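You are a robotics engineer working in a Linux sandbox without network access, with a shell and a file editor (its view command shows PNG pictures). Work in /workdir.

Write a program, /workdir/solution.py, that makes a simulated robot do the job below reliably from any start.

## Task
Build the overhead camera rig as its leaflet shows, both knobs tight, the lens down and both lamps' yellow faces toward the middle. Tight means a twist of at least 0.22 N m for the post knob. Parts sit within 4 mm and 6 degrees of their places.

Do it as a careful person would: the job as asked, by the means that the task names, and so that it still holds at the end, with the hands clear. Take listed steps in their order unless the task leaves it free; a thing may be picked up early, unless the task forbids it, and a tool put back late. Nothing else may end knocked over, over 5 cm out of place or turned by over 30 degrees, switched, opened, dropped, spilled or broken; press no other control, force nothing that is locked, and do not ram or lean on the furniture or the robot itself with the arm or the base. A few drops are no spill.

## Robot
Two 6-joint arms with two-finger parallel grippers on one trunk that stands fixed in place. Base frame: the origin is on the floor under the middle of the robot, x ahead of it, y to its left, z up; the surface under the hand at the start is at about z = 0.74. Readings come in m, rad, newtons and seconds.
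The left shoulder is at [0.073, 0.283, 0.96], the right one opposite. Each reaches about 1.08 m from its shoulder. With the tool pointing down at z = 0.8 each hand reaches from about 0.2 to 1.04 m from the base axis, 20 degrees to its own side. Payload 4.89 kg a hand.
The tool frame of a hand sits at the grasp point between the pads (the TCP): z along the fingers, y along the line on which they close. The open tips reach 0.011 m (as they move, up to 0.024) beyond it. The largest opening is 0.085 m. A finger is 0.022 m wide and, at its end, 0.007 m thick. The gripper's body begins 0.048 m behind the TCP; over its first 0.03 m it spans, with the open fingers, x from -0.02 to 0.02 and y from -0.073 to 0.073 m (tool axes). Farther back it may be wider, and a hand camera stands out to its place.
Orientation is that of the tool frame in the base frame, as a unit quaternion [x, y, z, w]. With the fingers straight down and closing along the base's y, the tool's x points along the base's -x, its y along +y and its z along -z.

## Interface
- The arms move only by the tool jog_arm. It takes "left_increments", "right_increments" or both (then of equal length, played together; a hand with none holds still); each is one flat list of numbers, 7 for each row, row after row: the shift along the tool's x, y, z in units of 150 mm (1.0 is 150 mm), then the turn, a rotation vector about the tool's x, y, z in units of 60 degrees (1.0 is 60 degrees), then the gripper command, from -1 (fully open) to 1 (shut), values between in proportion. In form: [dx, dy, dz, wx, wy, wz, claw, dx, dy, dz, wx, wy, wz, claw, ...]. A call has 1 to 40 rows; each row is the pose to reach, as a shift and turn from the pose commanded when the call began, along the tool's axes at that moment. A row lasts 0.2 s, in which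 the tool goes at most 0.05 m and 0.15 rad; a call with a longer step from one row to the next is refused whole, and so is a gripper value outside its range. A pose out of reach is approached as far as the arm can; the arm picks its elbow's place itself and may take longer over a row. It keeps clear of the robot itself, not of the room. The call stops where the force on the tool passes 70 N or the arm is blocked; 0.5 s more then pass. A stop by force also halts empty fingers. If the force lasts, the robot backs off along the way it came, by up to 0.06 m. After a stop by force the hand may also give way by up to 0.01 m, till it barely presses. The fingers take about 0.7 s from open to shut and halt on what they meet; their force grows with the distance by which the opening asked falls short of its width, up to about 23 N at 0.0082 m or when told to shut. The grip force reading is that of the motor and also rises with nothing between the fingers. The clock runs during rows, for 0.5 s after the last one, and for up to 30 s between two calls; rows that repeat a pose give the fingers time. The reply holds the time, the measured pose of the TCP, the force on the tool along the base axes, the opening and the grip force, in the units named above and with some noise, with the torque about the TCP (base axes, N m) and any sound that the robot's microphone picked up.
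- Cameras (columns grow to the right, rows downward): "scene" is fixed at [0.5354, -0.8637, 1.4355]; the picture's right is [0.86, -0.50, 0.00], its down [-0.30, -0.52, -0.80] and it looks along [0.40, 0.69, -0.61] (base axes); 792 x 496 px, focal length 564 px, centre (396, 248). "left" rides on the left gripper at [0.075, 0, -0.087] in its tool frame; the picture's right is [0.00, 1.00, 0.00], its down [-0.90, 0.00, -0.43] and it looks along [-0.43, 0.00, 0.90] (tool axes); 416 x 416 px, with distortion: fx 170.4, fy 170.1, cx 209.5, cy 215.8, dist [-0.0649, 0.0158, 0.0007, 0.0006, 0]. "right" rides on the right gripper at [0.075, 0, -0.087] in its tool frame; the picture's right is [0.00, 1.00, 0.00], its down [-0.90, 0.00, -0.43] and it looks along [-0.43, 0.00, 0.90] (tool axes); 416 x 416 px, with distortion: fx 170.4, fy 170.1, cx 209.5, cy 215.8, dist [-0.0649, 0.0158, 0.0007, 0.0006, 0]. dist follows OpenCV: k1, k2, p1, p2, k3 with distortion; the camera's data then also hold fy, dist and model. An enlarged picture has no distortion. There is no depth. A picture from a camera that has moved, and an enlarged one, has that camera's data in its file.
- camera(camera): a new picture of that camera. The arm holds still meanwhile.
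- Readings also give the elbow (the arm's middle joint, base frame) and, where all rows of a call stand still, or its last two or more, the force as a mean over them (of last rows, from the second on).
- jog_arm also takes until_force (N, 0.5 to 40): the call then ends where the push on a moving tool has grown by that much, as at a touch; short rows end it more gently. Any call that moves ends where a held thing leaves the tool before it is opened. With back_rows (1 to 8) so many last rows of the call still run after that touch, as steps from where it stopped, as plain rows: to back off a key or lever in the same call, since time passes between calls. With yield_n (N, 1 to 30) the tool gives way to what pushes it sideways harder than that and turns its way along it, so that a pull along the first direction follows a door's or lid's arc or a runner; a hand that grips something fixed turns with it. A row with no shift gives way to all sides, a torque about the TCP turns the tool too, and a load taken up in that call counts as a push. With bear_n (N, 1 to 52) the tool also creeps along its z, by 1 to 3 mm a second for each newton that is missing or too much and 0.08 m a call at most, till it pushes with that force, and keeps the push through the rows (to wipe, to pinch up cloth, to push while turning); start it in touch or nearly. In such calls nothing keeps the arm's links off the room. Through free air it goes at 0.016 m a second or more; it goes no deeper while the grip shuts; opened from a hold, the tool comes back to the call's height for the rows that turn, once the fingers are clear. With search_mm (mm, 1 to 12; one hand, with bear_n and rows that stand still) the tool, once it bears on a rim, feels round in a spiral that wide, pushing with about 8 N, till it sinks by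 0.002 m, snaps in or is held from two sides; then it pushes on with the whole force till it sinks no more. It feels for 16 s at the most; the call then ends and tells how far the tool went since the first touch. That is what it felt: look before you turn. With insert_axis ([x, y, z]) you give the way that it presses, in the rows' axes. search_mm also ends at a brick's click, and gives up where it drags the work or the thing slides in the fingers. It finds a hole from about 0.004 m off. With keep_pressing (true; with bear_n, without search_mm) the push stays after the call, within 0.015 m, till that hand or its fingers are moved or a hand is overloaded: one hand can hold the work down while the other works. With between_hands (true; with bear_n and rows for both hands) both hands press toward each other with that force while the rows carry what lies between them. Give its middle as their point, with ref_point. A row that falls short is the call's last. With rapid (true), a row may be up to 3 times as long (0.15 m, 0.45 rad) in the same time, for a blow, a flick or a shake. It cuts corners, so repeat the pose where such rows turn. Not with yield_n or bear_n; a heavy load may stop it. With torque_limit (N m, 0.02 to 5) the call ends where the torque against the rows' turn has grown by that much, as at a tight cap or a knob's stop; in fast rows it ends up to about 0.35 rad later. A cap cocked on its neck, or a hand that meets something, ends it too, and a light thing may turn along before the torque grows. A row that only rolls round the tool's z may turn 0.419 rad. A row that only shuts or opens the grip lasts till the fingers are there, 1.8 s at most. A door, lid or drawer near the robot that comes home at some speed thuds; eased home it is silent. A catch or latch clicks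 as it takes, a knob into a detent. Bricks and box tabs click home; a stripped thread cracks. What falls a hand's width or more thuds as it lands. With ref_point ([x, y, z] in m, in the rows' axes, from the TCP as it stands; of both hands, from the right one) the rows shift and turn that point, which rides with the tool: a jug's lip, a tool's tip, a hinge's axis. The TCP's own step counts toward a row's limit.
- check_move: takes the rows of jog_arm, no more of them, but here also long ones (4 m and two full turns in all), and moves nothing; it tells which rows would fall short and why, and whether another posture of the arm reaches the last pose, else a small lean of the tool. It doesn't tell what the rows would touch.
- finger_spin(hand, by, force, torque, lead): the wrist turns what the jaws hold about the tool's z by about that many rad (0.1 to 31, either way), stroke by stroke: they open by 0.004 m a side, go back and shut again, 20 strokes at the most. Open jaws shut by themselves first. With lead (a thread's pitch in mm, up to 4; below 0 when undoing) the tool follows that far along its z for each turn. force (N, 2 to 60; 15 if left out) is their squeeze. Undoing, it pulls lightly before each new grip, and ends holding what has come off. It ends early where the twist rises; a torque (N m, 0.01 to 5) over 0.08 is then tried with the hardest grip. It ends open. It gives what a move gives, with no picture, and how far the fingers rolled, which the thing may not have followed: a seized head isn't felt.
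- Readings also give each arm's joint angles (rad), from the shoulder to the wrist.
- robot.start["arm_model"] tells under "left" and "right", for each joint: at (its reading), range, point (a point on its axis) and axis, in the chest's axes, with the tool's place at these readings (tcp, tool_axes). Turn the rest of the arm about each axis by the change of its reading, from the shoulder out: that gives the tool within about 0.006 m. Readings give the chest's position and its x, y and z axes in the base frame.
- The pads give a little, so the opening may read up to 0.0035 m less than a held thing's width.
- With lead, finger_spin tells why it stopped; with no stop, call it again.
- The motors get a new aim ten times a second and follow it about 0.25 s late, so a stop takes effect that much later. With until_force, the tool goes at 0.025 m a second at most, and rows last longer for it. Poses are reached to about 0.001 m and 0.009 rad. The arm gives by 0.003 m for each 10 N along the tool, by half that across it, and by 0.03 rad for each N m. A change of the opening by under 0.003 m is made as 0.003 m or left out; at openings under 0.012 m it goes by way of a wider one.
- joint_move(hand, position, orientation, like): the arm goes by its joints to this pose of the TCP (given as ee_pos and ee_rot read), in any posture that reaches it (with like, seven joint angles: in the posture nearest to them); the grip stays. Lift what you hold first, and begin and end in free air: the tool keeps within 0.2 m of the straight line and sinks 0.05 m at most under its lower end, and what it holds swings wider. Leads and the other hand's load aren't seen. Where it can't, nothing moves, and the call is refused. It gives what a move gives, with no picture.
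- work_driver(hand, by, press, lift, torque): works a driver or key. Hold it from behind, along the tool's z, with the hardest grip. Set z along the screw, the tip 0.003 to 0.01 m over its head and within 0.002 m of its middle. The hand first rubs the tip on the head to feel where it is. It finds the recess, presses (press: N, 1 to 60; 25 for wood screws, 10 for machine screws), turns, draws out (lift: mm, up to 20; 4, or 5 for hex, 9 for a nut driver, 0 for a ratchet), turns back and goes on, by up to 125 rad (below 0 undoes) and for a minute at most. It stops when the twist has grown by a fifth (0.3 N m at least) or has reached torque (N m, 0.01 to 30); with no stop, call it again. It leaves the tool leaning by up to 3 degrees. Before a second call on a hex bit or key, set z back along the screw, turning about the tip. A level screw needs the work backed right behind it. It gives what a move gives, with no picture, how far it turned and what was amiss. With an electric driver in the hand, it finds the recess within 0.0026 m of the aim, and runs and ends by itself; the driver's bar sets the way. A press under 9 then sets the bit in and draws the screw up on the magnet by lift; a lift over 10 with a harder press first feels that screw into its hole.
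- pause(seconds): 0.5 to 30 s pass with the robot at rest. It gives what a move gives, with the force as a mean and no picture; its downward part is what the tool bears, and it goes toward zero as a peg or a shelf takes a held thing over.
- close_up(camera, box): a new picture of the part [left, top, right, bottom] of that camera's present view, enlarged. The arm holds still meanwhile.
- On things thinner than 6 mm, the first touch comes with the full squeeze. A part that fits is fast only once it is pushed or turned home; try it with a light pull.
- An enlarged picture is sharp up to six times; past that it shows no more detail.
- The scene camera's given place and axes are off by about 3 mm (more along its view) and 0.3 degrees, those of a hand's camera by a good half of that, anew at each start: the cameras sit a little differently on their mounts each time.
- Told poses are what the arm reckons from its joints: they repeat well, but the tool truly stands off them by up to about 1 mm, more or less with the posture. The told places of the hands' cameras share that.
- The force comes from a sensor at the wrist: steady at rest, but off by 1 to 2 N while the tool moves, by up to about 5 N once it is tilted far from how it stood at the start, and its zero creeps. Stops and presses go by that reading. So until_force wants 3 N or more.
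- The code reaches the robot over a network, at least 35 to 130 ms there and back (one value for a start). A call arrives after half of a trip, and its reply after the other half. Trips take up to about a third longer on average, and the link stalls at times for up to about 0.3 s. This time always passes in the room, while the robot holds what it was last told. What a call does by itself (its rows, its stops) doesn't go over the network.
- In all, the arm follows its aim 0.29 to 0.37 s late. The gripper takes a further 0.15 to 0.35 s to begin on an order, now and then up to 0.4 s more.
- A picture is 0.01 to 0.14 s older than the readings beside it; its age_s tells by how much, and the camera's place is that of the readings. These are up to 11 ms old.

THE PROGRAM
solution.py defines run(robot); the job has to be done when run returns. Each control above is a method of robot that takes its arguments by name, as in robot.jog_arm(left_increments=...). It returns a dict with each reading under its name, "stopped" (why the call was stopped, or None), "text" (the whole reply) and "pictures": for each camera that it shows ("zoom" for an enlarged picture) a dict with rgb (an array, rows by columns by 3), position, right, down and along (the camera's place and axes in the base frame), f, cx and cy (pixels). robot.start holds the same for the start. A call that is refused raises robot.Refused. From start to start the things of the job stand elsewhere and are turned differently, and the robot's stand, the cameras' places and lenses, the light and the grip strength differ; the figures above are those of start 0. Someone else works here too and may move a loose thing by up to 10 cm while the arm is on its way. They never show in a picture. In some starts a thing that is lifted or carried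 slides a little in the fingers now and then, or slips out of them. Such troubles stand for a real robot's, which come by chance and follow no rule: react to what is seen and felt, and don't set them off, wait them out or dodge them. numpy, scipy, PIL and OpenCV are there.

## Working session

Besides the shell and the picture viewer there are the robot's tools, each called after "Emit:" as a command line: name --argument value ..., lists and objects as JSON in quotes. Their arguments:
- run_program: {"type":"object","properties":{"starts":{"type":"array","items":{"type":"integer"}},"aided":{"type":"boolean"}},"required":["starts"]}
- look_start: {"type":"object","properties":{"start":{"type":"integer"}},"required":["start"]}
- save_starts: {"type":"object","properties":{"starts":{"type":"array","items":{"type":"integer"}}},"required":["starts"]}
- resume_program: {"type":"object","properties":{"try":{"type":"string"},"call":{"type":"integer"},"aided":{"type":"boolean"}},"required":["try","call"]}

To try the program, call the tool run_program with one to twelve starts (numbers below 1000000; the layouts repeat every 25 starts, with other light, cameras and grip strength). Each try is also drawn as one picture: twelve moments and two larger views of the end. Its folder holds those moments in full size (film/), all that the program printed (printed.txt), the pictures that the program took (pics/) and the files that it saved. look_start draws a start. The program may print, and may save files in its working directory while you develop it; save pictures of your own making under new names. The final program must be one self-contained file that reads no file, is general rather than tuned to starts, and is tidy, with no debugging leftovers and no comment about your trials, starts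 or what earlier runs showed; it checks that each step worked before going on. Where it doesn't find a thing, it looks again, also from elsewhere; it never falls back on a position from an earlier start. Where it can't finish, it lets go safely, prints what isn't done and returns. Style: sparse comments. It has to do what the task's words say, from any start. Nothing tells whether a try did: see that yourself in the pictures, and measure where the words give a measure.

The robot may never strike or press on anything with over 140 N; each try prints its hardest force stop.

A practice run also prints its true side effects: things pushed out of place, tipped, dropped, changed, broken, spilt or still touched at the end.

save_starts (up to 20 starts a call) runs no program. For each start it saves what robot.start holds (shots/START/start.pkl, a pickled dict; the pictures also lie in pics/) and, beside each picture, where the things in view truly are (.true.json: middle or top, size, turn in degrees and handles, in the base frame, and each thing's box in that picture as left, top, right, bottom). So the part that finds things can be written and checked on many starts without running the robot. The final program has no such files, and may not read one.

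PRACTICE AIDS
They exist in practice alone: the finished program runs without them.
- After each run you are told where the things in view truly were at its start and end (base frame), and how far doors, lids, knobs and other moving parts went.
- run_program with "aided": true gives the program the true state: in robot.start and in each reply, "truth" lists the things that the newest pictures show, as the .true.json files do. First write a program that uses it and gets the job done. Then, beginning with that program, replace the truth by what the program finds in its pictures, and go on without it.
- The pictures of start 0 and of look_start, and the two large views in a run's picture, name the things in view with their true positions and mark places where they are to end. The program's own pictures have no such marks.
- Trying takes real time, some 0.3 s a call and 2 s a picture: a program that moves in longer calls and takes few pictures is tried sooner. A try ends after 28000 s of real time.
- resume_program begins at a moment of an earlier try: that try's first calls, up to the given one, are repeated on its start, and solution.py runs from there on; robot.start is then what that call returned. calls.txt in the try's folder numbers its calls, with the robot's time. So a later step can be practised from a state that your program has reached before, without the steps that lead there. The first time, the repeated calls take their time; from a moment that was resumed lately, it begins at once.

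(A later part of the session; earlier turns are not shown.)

View /workdir/pics/a.png

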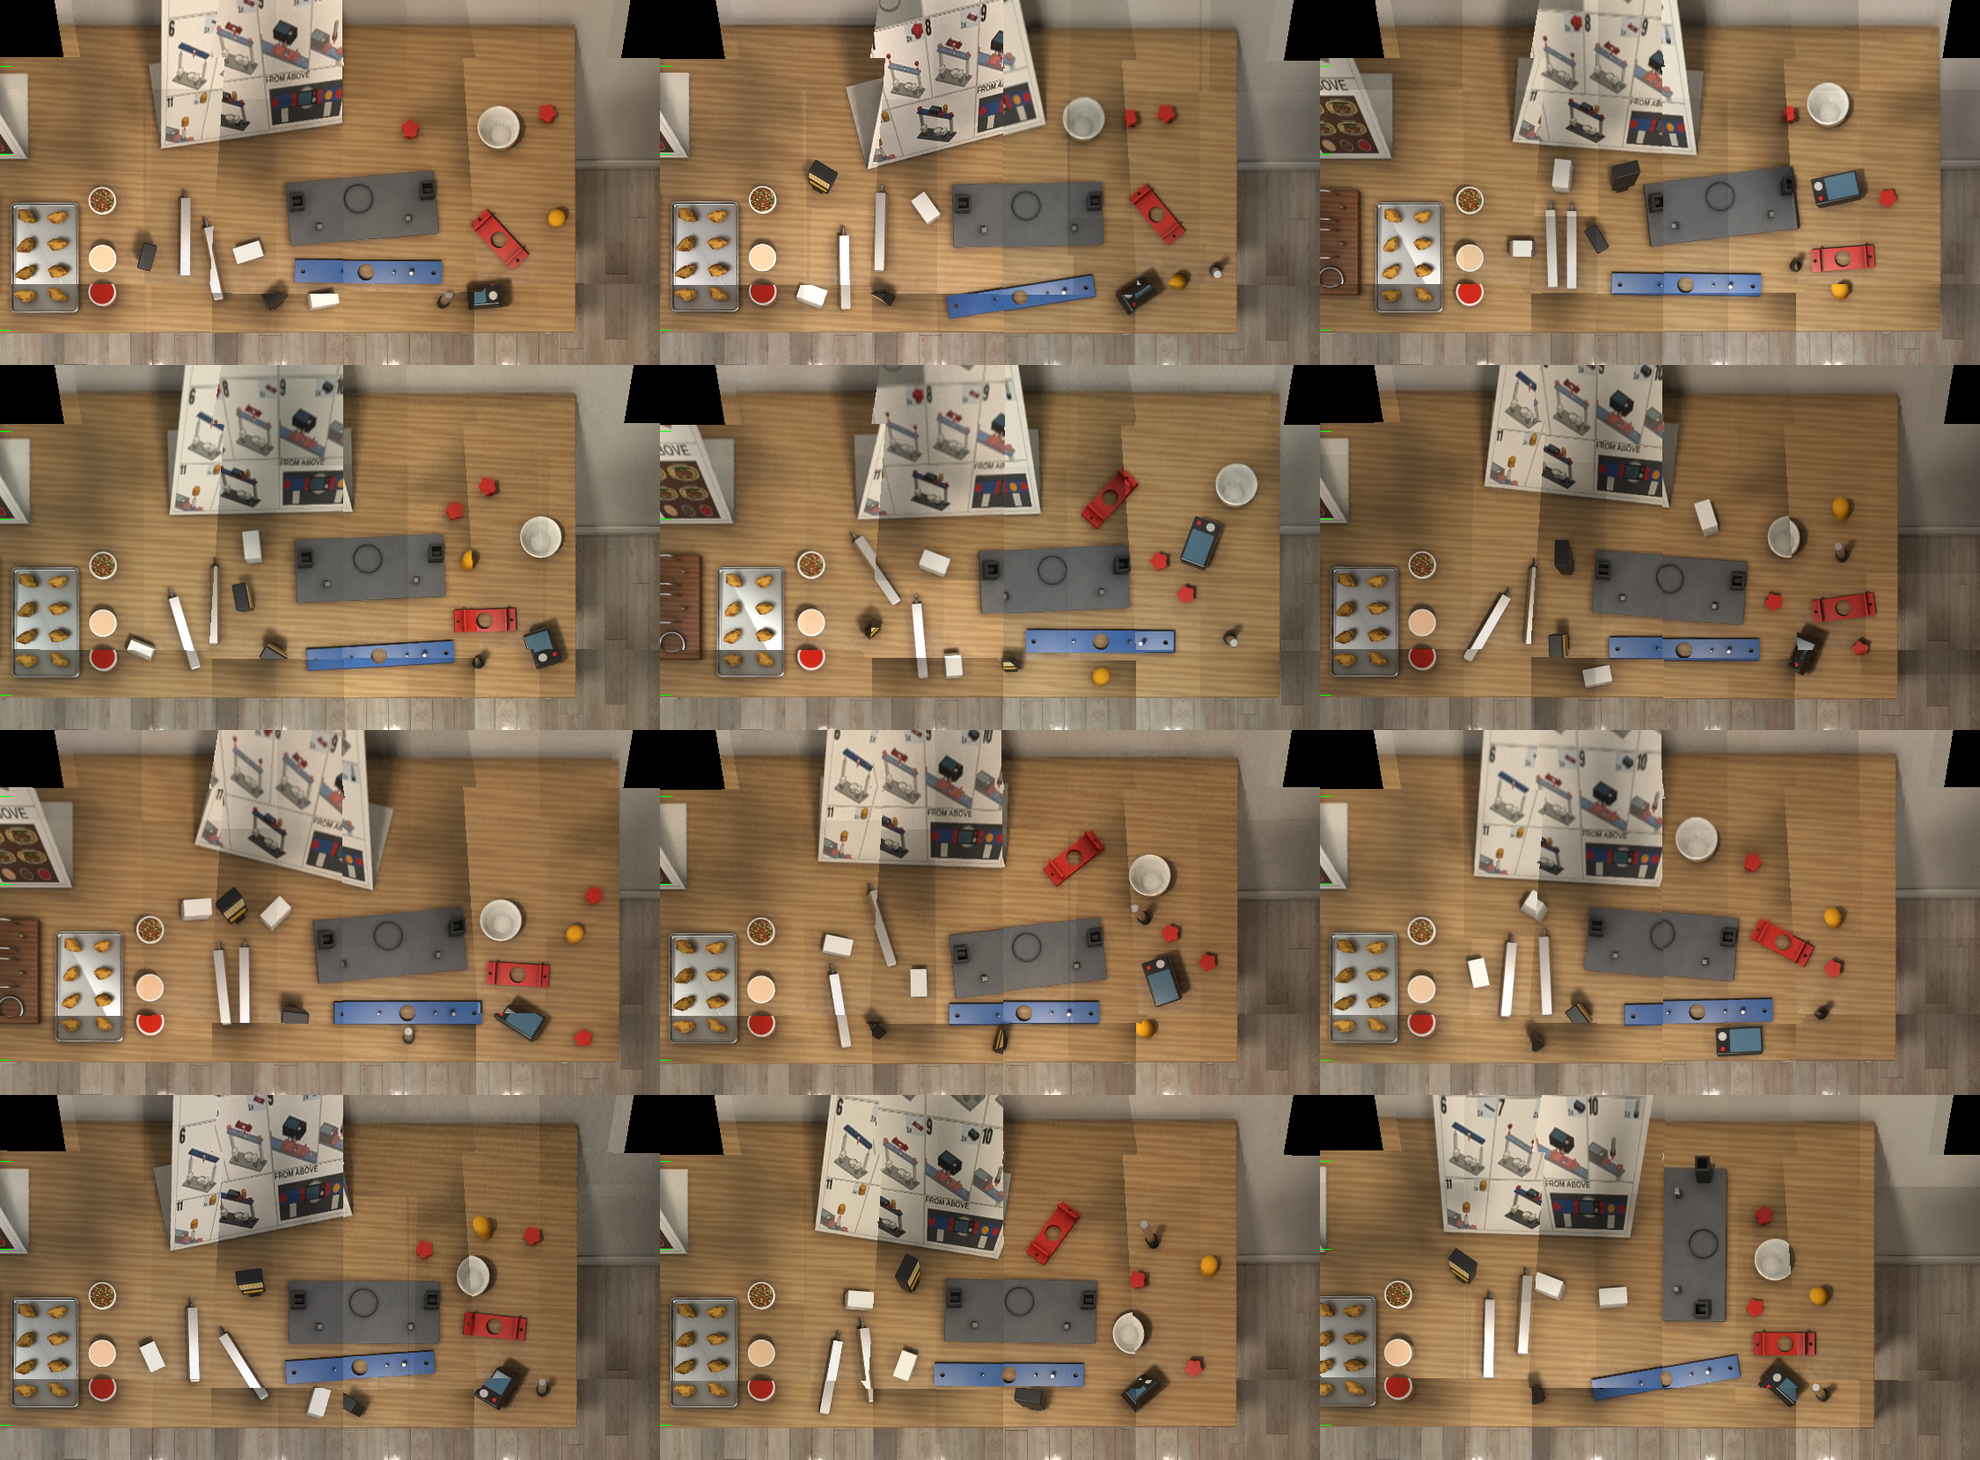

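```bash
cd /workdir && ls -la . src exp runs
```

```text
.:
total 76
drwxr-xr-x  8 agent agent 4096 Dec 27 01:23 .
drwxr-xr-x 22 root  root  4096 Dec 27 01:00 ..
-rw-r--r--  1 agent agent 8277 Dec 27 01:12 dev_dims.py
-rw-r--r--  1 agent agent  980 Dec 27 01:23 dev_mosaic.py
-rw-r--r--  1 agent agent 4710 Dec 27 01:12 dims.pkl
drwxr-xr-x  2 agent agent 4096 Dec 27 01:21 exp
drwxr-xr-x  2 agent agent 4096 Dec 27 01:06 pics
drwxr-xr-x 18 agent agent 4096 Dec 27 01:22 runs
drwxr-xr-x 14 agent agent 4096 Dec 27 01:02 shots
-rw-r--r--  1 agent agent 3716 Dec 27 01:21 solution.py
drwxr-xr-x  2 agent agent 4096 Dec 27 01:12 src
drwxr-xr-x  3 agent agent 4096 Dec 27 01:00 start0
-rw-r--r--  1 agent agent  755 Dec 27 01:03 tools_sheet.py
-rw-r--r--  1 agent agent  261 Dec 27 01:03 tools_truth.py
-rw-r--r--  1 agent agent 1134 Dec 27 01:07 tools_vis.py

exp:
total 28
drwxr-xr-x 2 agent agent 4096 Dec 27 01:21 .
drwxr-xr-x 8 agent agent 4096 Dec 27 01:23 ..
-rw-r--r-- 1 agent agent 2862 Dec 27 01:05 core0.py
-rw-r--r-- 1 agent agent 2329 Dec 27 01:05 e1.py
-rw-r--r-- 1 agent agent 2669 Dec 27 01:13 e2.py
-rw-r--r-- 1 agent agent 1733 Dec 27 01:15 e3.py
-rw-r--r-- 1 agent agent  854 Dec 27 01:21 e4.py

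runs:
total 72
drwxr-xr-x 18 agent agent 4096 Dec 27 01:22 .
drwxr-xr-x  8 agent agent 4096 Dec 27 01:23 ..
drwxr-xr-x  4 agent agent 4096 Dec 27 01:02 002_start0
drwxr-xr-x  4 agent agent 4096 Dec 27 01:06 003_start0
drwxr-xr-x  4 agent agent 4096 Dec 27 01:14 004_start0
drwxr-xr-x  4 agent agent 4096 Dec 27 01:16 005_start0
drwxr-xr-x  4 agent agent 4096 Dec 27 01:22 006_start0
drwxr-xr-x  4 agent agent 4096 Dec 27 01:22 006_start1
drwxr-xr-x  4 agent agent 4096 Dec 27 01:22 006_start10
drwxr-xr-x  4 agent agent 4096 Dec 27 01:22 006_start11
drwxr-xr-x  4 agent agent 4096 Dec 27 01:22 006_start2
drwxr-xr-x  4 agent agent 4096 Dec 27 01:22 006_start3
drwxr-xr-x  4 agent agent 4096 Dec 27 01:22 006_start4
drwxr-xr-x  4 agent agent 4096 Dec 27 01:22 006_start5
drwxr-xr-x  4 agent agent 4096 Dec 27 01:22 006_start6
drwxr-xr-x  4 agent agent 4096 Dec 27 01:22 006_start7
drwxr-xr-x  4 agent agent 4096 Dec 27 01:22 006_start8
drwxr-xr-x  4 agent agent 4096 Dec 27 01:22 006_start9

src:
total 32
drwxr-xr-x 2 agent agent 4096 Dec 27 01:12 .
drwxr-xr-x 8 agent agent 4096 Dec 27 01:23 ..
-rw-r--r-- 1 agent agent 1891 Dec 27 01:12 10_geometry.py
-rw-r--r-- 1 agent agent 4668 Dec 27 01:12 20_shape.py
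-rw-r--r-- 1 agent agent 8459 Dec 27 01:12 40_fit.py
```

```bash
cd /workdir && cat src/10_geometry.py src/20_shape.py src/40_fit.py
```

```text
"""Builds the overhead camera rig in the order of its leaflet."""
import itertools
from dataclasses import dataclass, field

import cv2
import numpy as np
from scipy import ndimage
from scipy.spatial import ConvexHull
from scipy.spatial.transform import Rotation

MM = 0.001
DEG = np.pi / 180
TABLE = 0.74
HANDS = ("left", "right")
X, Y, Z = np.eye(3)


# ---------------------------------------------------------------- geometry

def rot(vector):
    return Rotation.from_rotvec(vector).as_matrix()


def rotvec(matrix):
    return Rotation.from_matrix(matrix).as_rotvec()


def pose(R=None, p=(0, 0, 0)):
    T = np.eye(4)
    if R is not None:
        T[:3, :3] = R
    T[:3, 3] = p
    return T


def flat(x, y, z=0.0, yaw=0.0):
    return pose(rot(Z * yaw), (x, y, z))


def inverse(T):
    out = np.zeros_like(T)
    out[..., :3, :3] = np.swapaxes(T[..., :3, :3], -1, -2)
    out[..., :3, 3] = -np.einsum("...ij,...j->...i", out[..., :3, :3], T[..., :3, 3])
    out[..., 3, 3] = 1
    return out


def apply(T, points):
    return np.asarray(points) @ np.swapaxes(T[..., :3, :3], -1, -2) + (T[:3, 3] if T.ndim == 2 else T[..., None, :3, 3])


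def shifted(T, offset):
    out = np.array(T)
    out[..., :3, 3] += offset
    return out


def twist(six):
    six = np.asarray(six, float)
    out = np.broadcast_to(np.eye(4), six.shape[:-1] + (4, 4)).copy()
    out[..., :3, :3] = rot(six[..., 3:])
    out[..., :3, 3] = six[..., :3]
    return out


def untwist(T):
    return np.concatenate([T[..., :3, 3], rotvec(T[..., :3, :3])], axis=-1)


def yaw_of(T):
    return np.arctan2(T[1, 0], T[0, 0])


def wrap(angle):
    return (angle + np.pi) % (2 * np.pi) - np.pi


def norm(v):
    return np.linalg.norm(v, axis=-1)


def unit(v):
    return v / np.maximum(norm(v), 1e-12)[..., None]


def angle_between(a, b):
    return np.arccos(np.clip(np.sum(unit(a) * unit(b), axis=-1), -1, 1))


# ---------------------------------------------------------------- shapes (made in mm, kept in m)

def circle(radius, z, x=0.0, y=0.0, n=40):
    a = np.arange(n) * 2 * np.pi / n
    return np.stack([x + radius * np.cos(a), y + radius * np.sin(a), np.full(n, float(z))], axis=1)


def rectangle(hx, hy, z, x=0.0, y=0.0):
    return np.array([[x + i * hx, y + j * hy, z] for i, j in ((1, 1), (-1, 1), (-1, -1), (1, -1))], float)


class Solid:
    def __init__(self, corners, rounded=False):
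        self.corners = np.asarray(corners, float) * MM
        self.rounded = rounded
        planes = ConvexHull(self.corners).equations
        self.planes = planes[np.unique(planes.round(5), axis=0, return_index=True)[1]]
        self.middle = (self.corners.min(0) + self.corners.max(0)) / 2
        self.radius = norm(self.corners - self.middle).max()

    def hides(self, eye, points, skin):
        rays = points - eye
        along = np.clip(rays @ (self.middle - eye) / np.sum(rays * rays, axis=1), 0, 1)
        near = np.flatnonzero(norm(eye + along[:, None] * rays - self.middle) < self.radius + abs(skin))
        hidden = np.zeros(len(points), bool)
        if len(near):
            start = self.planes[:, :3] @ eye + self.planes[:, 3] + skin
            slope = rays[near] @ self.planes[:, :3].T
            slope[np.abs(slope) < 1e-9] = 1e-9
            t = -start / slope
            hidden[near] = np.where(slope < 0, t, 0).max(1) < np.where(slope > 0, t, 1).min(1).clip(max=1)
        return hidden


class Shape:
    """Convex solids, which hide and collide, and the sharp or painted edges that pictures show."""

    def __init__(self):
        self.solids = []
        self.points = np.zeros((0, 3))
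        self.tangents = np.zeros((0, 3))

    def line(self, corners, closed=True, step=1.2):
        corners = np.asarray(corners, float)
        if closed:
            corners = np.vstack([corners, corners[:1]])
        run = np.concatenate([[0], np.cumsum(norm(np.diff(corners, axis=0)))])
        count = max(2, int(run[-1] / step))
        at = (np.arange(count) + 0.5) * run[-1] / count
        k = np.searchsorted(run, at) - 1
        tangents = unit(corners[k + 1] - corners[k])
        self.points = np.vstack([self.points, (corners[k] + tangents * (at - run[k])[:, None]) * MM])
        self.tangents = np.vstack([self.tangents, tangents])
        return self

    def prism(self, *rings, edges=True):
        self.solids.append(Solid(np.vstack(rings)))
        if edges:
            for ring in rings:
                self.line(ring)
            for corners in zip(*rings):
                self.line(corners, closed=False)
        return self

    def box(self, hx, hy, z0, z1, x=0.0, y=0.0, edges=True):
        return self.prism(rectangle(hx, hy, z0, x, y), rectangle(hx, hy, z1, x, y), edges=edges)

    def soft_box(self, hx, hy, z0, z1, r):
        steps = np.linspace(0, np.pi / 2, 4)
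        octant = np.unique(np.round([[np.cos(a) * np.cos(b), np.sin(a) * np.cos(b), np.sin(b)]
                                     for a in steps for b in steps], 6), axis=0)
        corner = octant * r + [hx - r, hy - r, (z1 - z0) / 2 - r]
        corners = np.vstack([corner * s for s in itertools.product((-1, 1), repeat=3)])
        self.solids.append(Solid(corners + [0, 0, (z0 + z1) / 2], rounded=True))
        return self

    def lathe(self, profile, x=0.0, y=0.0, n=40):
        self.solids.append(Solid(np.vstack([circle(r, z, x, y, n) for r, z in profile]), rounded=True))
        return self

    def edges(self, eye):
        """Edge points and their tangents for an eye in the shape's frame, outlines included."""
        points, tangents = [self.points], [self.tangents]
        for solid in self.solids:
            if not solid.rounded:
                continue
            ahead = unit(solid.middle - eye)
            across = unit(np.cross(ahead, X if abs(ahead[0]) < 0.8 else Y))
            rays = solid.corners - eye
            seen = rays @ np.stack([across, np.cross(ahead, across)], axis=1) / (rays @ ahead)[:, None]
            hull = solid.corners[cv2.convexHull((seen * 1000).astype(np.float32), returnPoints=False)[:, 0]]
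            outline = Shape().line(hull / MM)
            points.append(outline.points)
            tangents.append(outline.tangents)
        return np.vstack(points), np.vstack(tangents)

    def hides(self, eye, points, skin=0.3 * MM):
        hidden = np.zeros(len(points), bool)
        for solid in self.solids:
            hidden |= solid.hides(eye, points, skin)
        return hidden

    @property
    def corners(self):
        return np.vstack([solid.corners for solid in self.solids])


# ---------------------------------------------------------------- pictures and edge fitting

class View:
    def __init__(self, picture, camera, correction=None, blinds=()):
        self.camera = camera
        self.rgb = np.ascontiguousarray(picture["rgb"])
        axes = np.stack([picture["right"], picture["down"], picture["along"]], axis=1)
        self.told = pose(Rotation.from_matrix(axes).as_matrix(), picture["position"])
        self.T = self.told if correction is None else self.told @ correction
        self.f = np.array([picture["f"], picture.get("fy") or picture["f"]])
        self.centre = np.array([picture["cx"], picture["cy"]]) - 0.5
        self.dist = picture.get("dist")
        self.size = np.array(self.rgb.shape[1::-1])
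        self.blinds = list(blinds)
        self.cache = {}

    @property
    def eye(self):
        return self.T[:3, 3]

    def project(self, points):
        local = (points - self.eye) @ self.T[:3, :3]
        xy = np.clip(local[..., :2] / np.maximum(local[..., 2:], 1e-3), -2.5, 2.5)
        if self.dist is not None:
            k1, k2, p1, p2, k3 = self.dist
            x, y = xy[..., 0], xy[..., 1]
            r = x * x + y * y
            gain = 1 + r * (k1 + r * (k2 + r * k3))
            xy = np.stack([x * gain + 2 * p1 * x * y + p2 * (r + 2 * x * x),
                           y * gain + p1 * (r + 2 * y * y) + 2 * p2 * x * y], axis=-1)
        return xy * self.f + self.centre

    def inside(self, uv, margin=2):
        return np.all((uv >= margin) & (uv <= self.size - 1 - margin), axis=-1)

    def hidden(self, points, bodies=()):
        out = np.zeros(len(points), bool)
        for shape, T in [*self.blinds, *bodies]:
            back = inverse(T)
            out |= shape.hides(apply(back, self.eye), apply(back, points), skin=-0.5 * MM)
        return out

    def smooth(self, blur):
        if blur not in self.cache:
            self.cache[blur] = cv2.GaussianBlur(self.rgb.astype(np.float32), (0, 0), blur)
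        return self.cache[blur]

    def slopes(self, blur):
        """The colour gradient's tensor, scaled so that a clear edge gives about one."""
        if ("slopes", blur) not in self.cache:
            image = np.log(self.smooth(blur) + 25)
            gx, gy = (cv2.Sobel(image, cv2.CV_32F, *d, scale=blur / 8 / 0.12) for d in ((1, 0), (0, 1)))
            tensor = np.dstack([(gx * gx).sum(2), (gx * gy).sum(2), (gy * gy).sum(2)])
            power = tensor[..., 0] + tensor[..., 2]
            self.cache["slopes", blur] = tensor / (power + 1)[..., None]
        return self.cache["slopes", blur]


def sample(image, uv):
    grid = np.asarray(uv, np.float32).reshape(-1, 2)
    padded = np.zeros((-(-len(grid) // 256) * 256, 2), np.float32)
    padded[:len(grid)] = grid
    out = cv2.remap(image, padded.reshape(-1, 256, 2), None, cv2.INTER_LINEAR, borderMode=cv2.BORDER_REPLICATE)
    return out.reshape(-1, *image.shape[2:])[:len(grid)].reshape(uv.shape[:-1] + image.shape[2:])


def visible_edges(shape, T, view, others=(), most=500):
    eye = apply(inverse(T), view.eye)
    points, tangents = shape.edges(eye)
    keep = view.inside(view.project(apply(T, points)), 4) & (norm(np.cross(tangents, unit(points - eye))) > 0.3)
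    points, tangents = points[keep], tangents[keep]
    stride = 1 + len(points) // (2 * most)
    points, tangents = points[::stride], tangents[::stride]
    keep = ~shape.hides(eye, points) & ~view.hidden(apply(T, points), others)
    return points[keep], tangents[keep]


def project_edges(view, T, points, tangents):
    uv = view.project(apply(T, points))
    run = unit(view.project(apply(T, points + tangents * 0.2 * MM)) - uv)
    return uv, np.stack([-run[..., 1], run[..., 0]], axis=-1)


def edge_peaks(view, uv, normals, reach):
    """Offsets along the normals at which the colour steps, and how clear each step is (0 to 1)."""
    offsets = np.arange(-reach - 2, reach + 3, dtype=float)
    lines = uv[:, None] + offsets[:, None] * normals[:, None]
    side = np.stack([normals[:, 1], -normals[:, 0]], axis=1)[:, None]
    profile = sum(sample(view.smooth(0.6), lines + side * s) for s in (-1.5, 0, 1.5)) / 3
    step = norm(profile[:, 2:] - profile[:, :-2])
    before, here, after = step[:, :-2], step[:, 1:-1], step[:, 2:]
    peak = (here >= before) & (here > after) & view.inside(lines[:, 2:-2], 1)
    where = offsets[2:-2] + 0.5 * (before - after) / np.minimum(before - 2 * here + after, -1e-6)
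    contrast = np.maximum(here - 4, 0) / (profile[:, 2:-2].mean(2) + 40)
    return np.where(peak, where, 0), peak * contrast ** 2 / (contrast ** 2 + 0.13 ** 2)


def match_edges(view, uv, normals, spread):
    where, clear = edge_peaks(view, uv, normals, int(2.5 * spread) + 1)
    weight = clear * np.exp(-0.5 * (where / spread) ** 2)
    best = weight.argmax(1)[:, None]
    return np.take_along_axis(where, best, 1)[:, 0], np.take_along_axis(weight, best, 1)[:, 0]


def edge_jacobian(view, points, normals, frame):
    """Pixels along the normals for each small twist of the points in the given frame."""
    uv = view.project(points)
    pull = np.stack([np.sum((view.project(points + d * 1e-5) - uv) * normals, axis=1) / 1e-5
                     for d in frame[:3, :3].T], axis=1)
    return np.hstack([pull, np.cross(apply(inverse(frame), points), pull)])


@dataclass
class Fit:
    T: np.ndarray
    score: float = 0.0
    count: int = 0
    sigma: np.ndarray = field(default_factory=lambda: np.ones(6))


def scan_edges(shape, T, views, frame, spans, others=(), keep=3):
    """The poses on a grid of twists in the frame whose edges lie best on the pictures' edges."""
    size = norm(apply(inverse(frame) @ T, shape.corners)).max()
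    step = max(1.2 * MM, max(spans[:3]) / 7)
    steps = [step] * 3 + [step / size * 1.5] * 3
    axes = [np.linspace(-span, span, 2 * min(int(np.ceil(span / s)), 9) + 1) for span, s in zip(spans, steps)]
    grid = np.stack(np.meshgrid(*axes, indexing="ij"), axis=-1)
    poses = frame @ twist(grid.reshape(-1, 6)) @ inverse(frame) @ T
    total = np.zeros(len(poses))
    for view in views:
        points, tangents = visible_edges(shape, T, view, others, most=110)
        if len(points) < 8:
            continue
        pixels = step * view.f[0] / norm(apply(T, points).mean(0) - view.eye)
        uv, n = project_edges(view, poses, points, tangents)
        t = sample(view.slopes(float(np.clip(round(pixels * 0.6), 1, 6))), uv)
        lie = t[..., 0] * n[..., 0] ** 2 + 2 * t[..., 1] * n[..., 0] * n[..., 1] + t[..., 2] * n[..., 1] ** 2
        total += np.sum(lie ** 2 / (t[..., 0] + t[..., 2] + 1e-6) * view.inside(uv), axis=1)
    cube = total.reshape(grid.shape[:-1])
    tops = np.flatnonzero(cube == ndimage.maximum_filter(cube, 3))
    tops = tops[np.argsort(-total[tops])[:keep]]
    return poses[tops[total[tops] >= 0.75 * total[tops[0]]]]


def refine_edges(shape, T, views, frame, sigmas, others=(), prior=None, spreads=(4, 3, 2, 1.5, 1.2, 1.0)):
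    """Least squares on the edges; sigmas say how far each twist in the frame may stray from the prior pose."""
    prior = T if prior is None else prior
    stiff = 1 / np.asarray(sigmas, float) ** 2
    normal, score, count = np.diag(stiff), 0.0, 0
    for turn, spread in enumerate(spreads):
        if turn % 2 == 0:
            edges = [visible_edges(shape, T, view, others) for view in views]
        normal = np.diag(stiff)
        push = -stiff * untwist(inverse(frame) @ T @ inverse(prior) @ frame)
        score, count = 0.0, 0
        for view, (points, tangents) in zip(views, edges):
            if len(points) < 4:
                continue
            uv, normals = project_edges(view, T, points, tangents)
            offset, weight = match_edges(view, uv, normals, spread)
            J = edge_jacobian(view, apply(T, points), normals, frame)
            normal += 0.25 * J.T @ (J * weight[:, None])
            push += 0.25 * J.T @ (offset * weight)
            score, count = score + weight.sum(), count + len(weight)
        T = frame @ twist(np.linalg.solve(normal, push)) @ inverse(frame) @ T
    return Fit(T, score / max(count, 1), count, np.sqrt(np.diag(np.linalg.inv(normal))))


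def fit_edges(shape, T, views, frame, spans, sigmas, others=()):
    starts = scan_edges(shape, T, views, frame, spans, others) if max(spans) > 0 else [T]
    return max((refine_edges(shape, start, views, frame, sigmas, others, T) for start in starts),
               key=lambda fit: fit.score)
```

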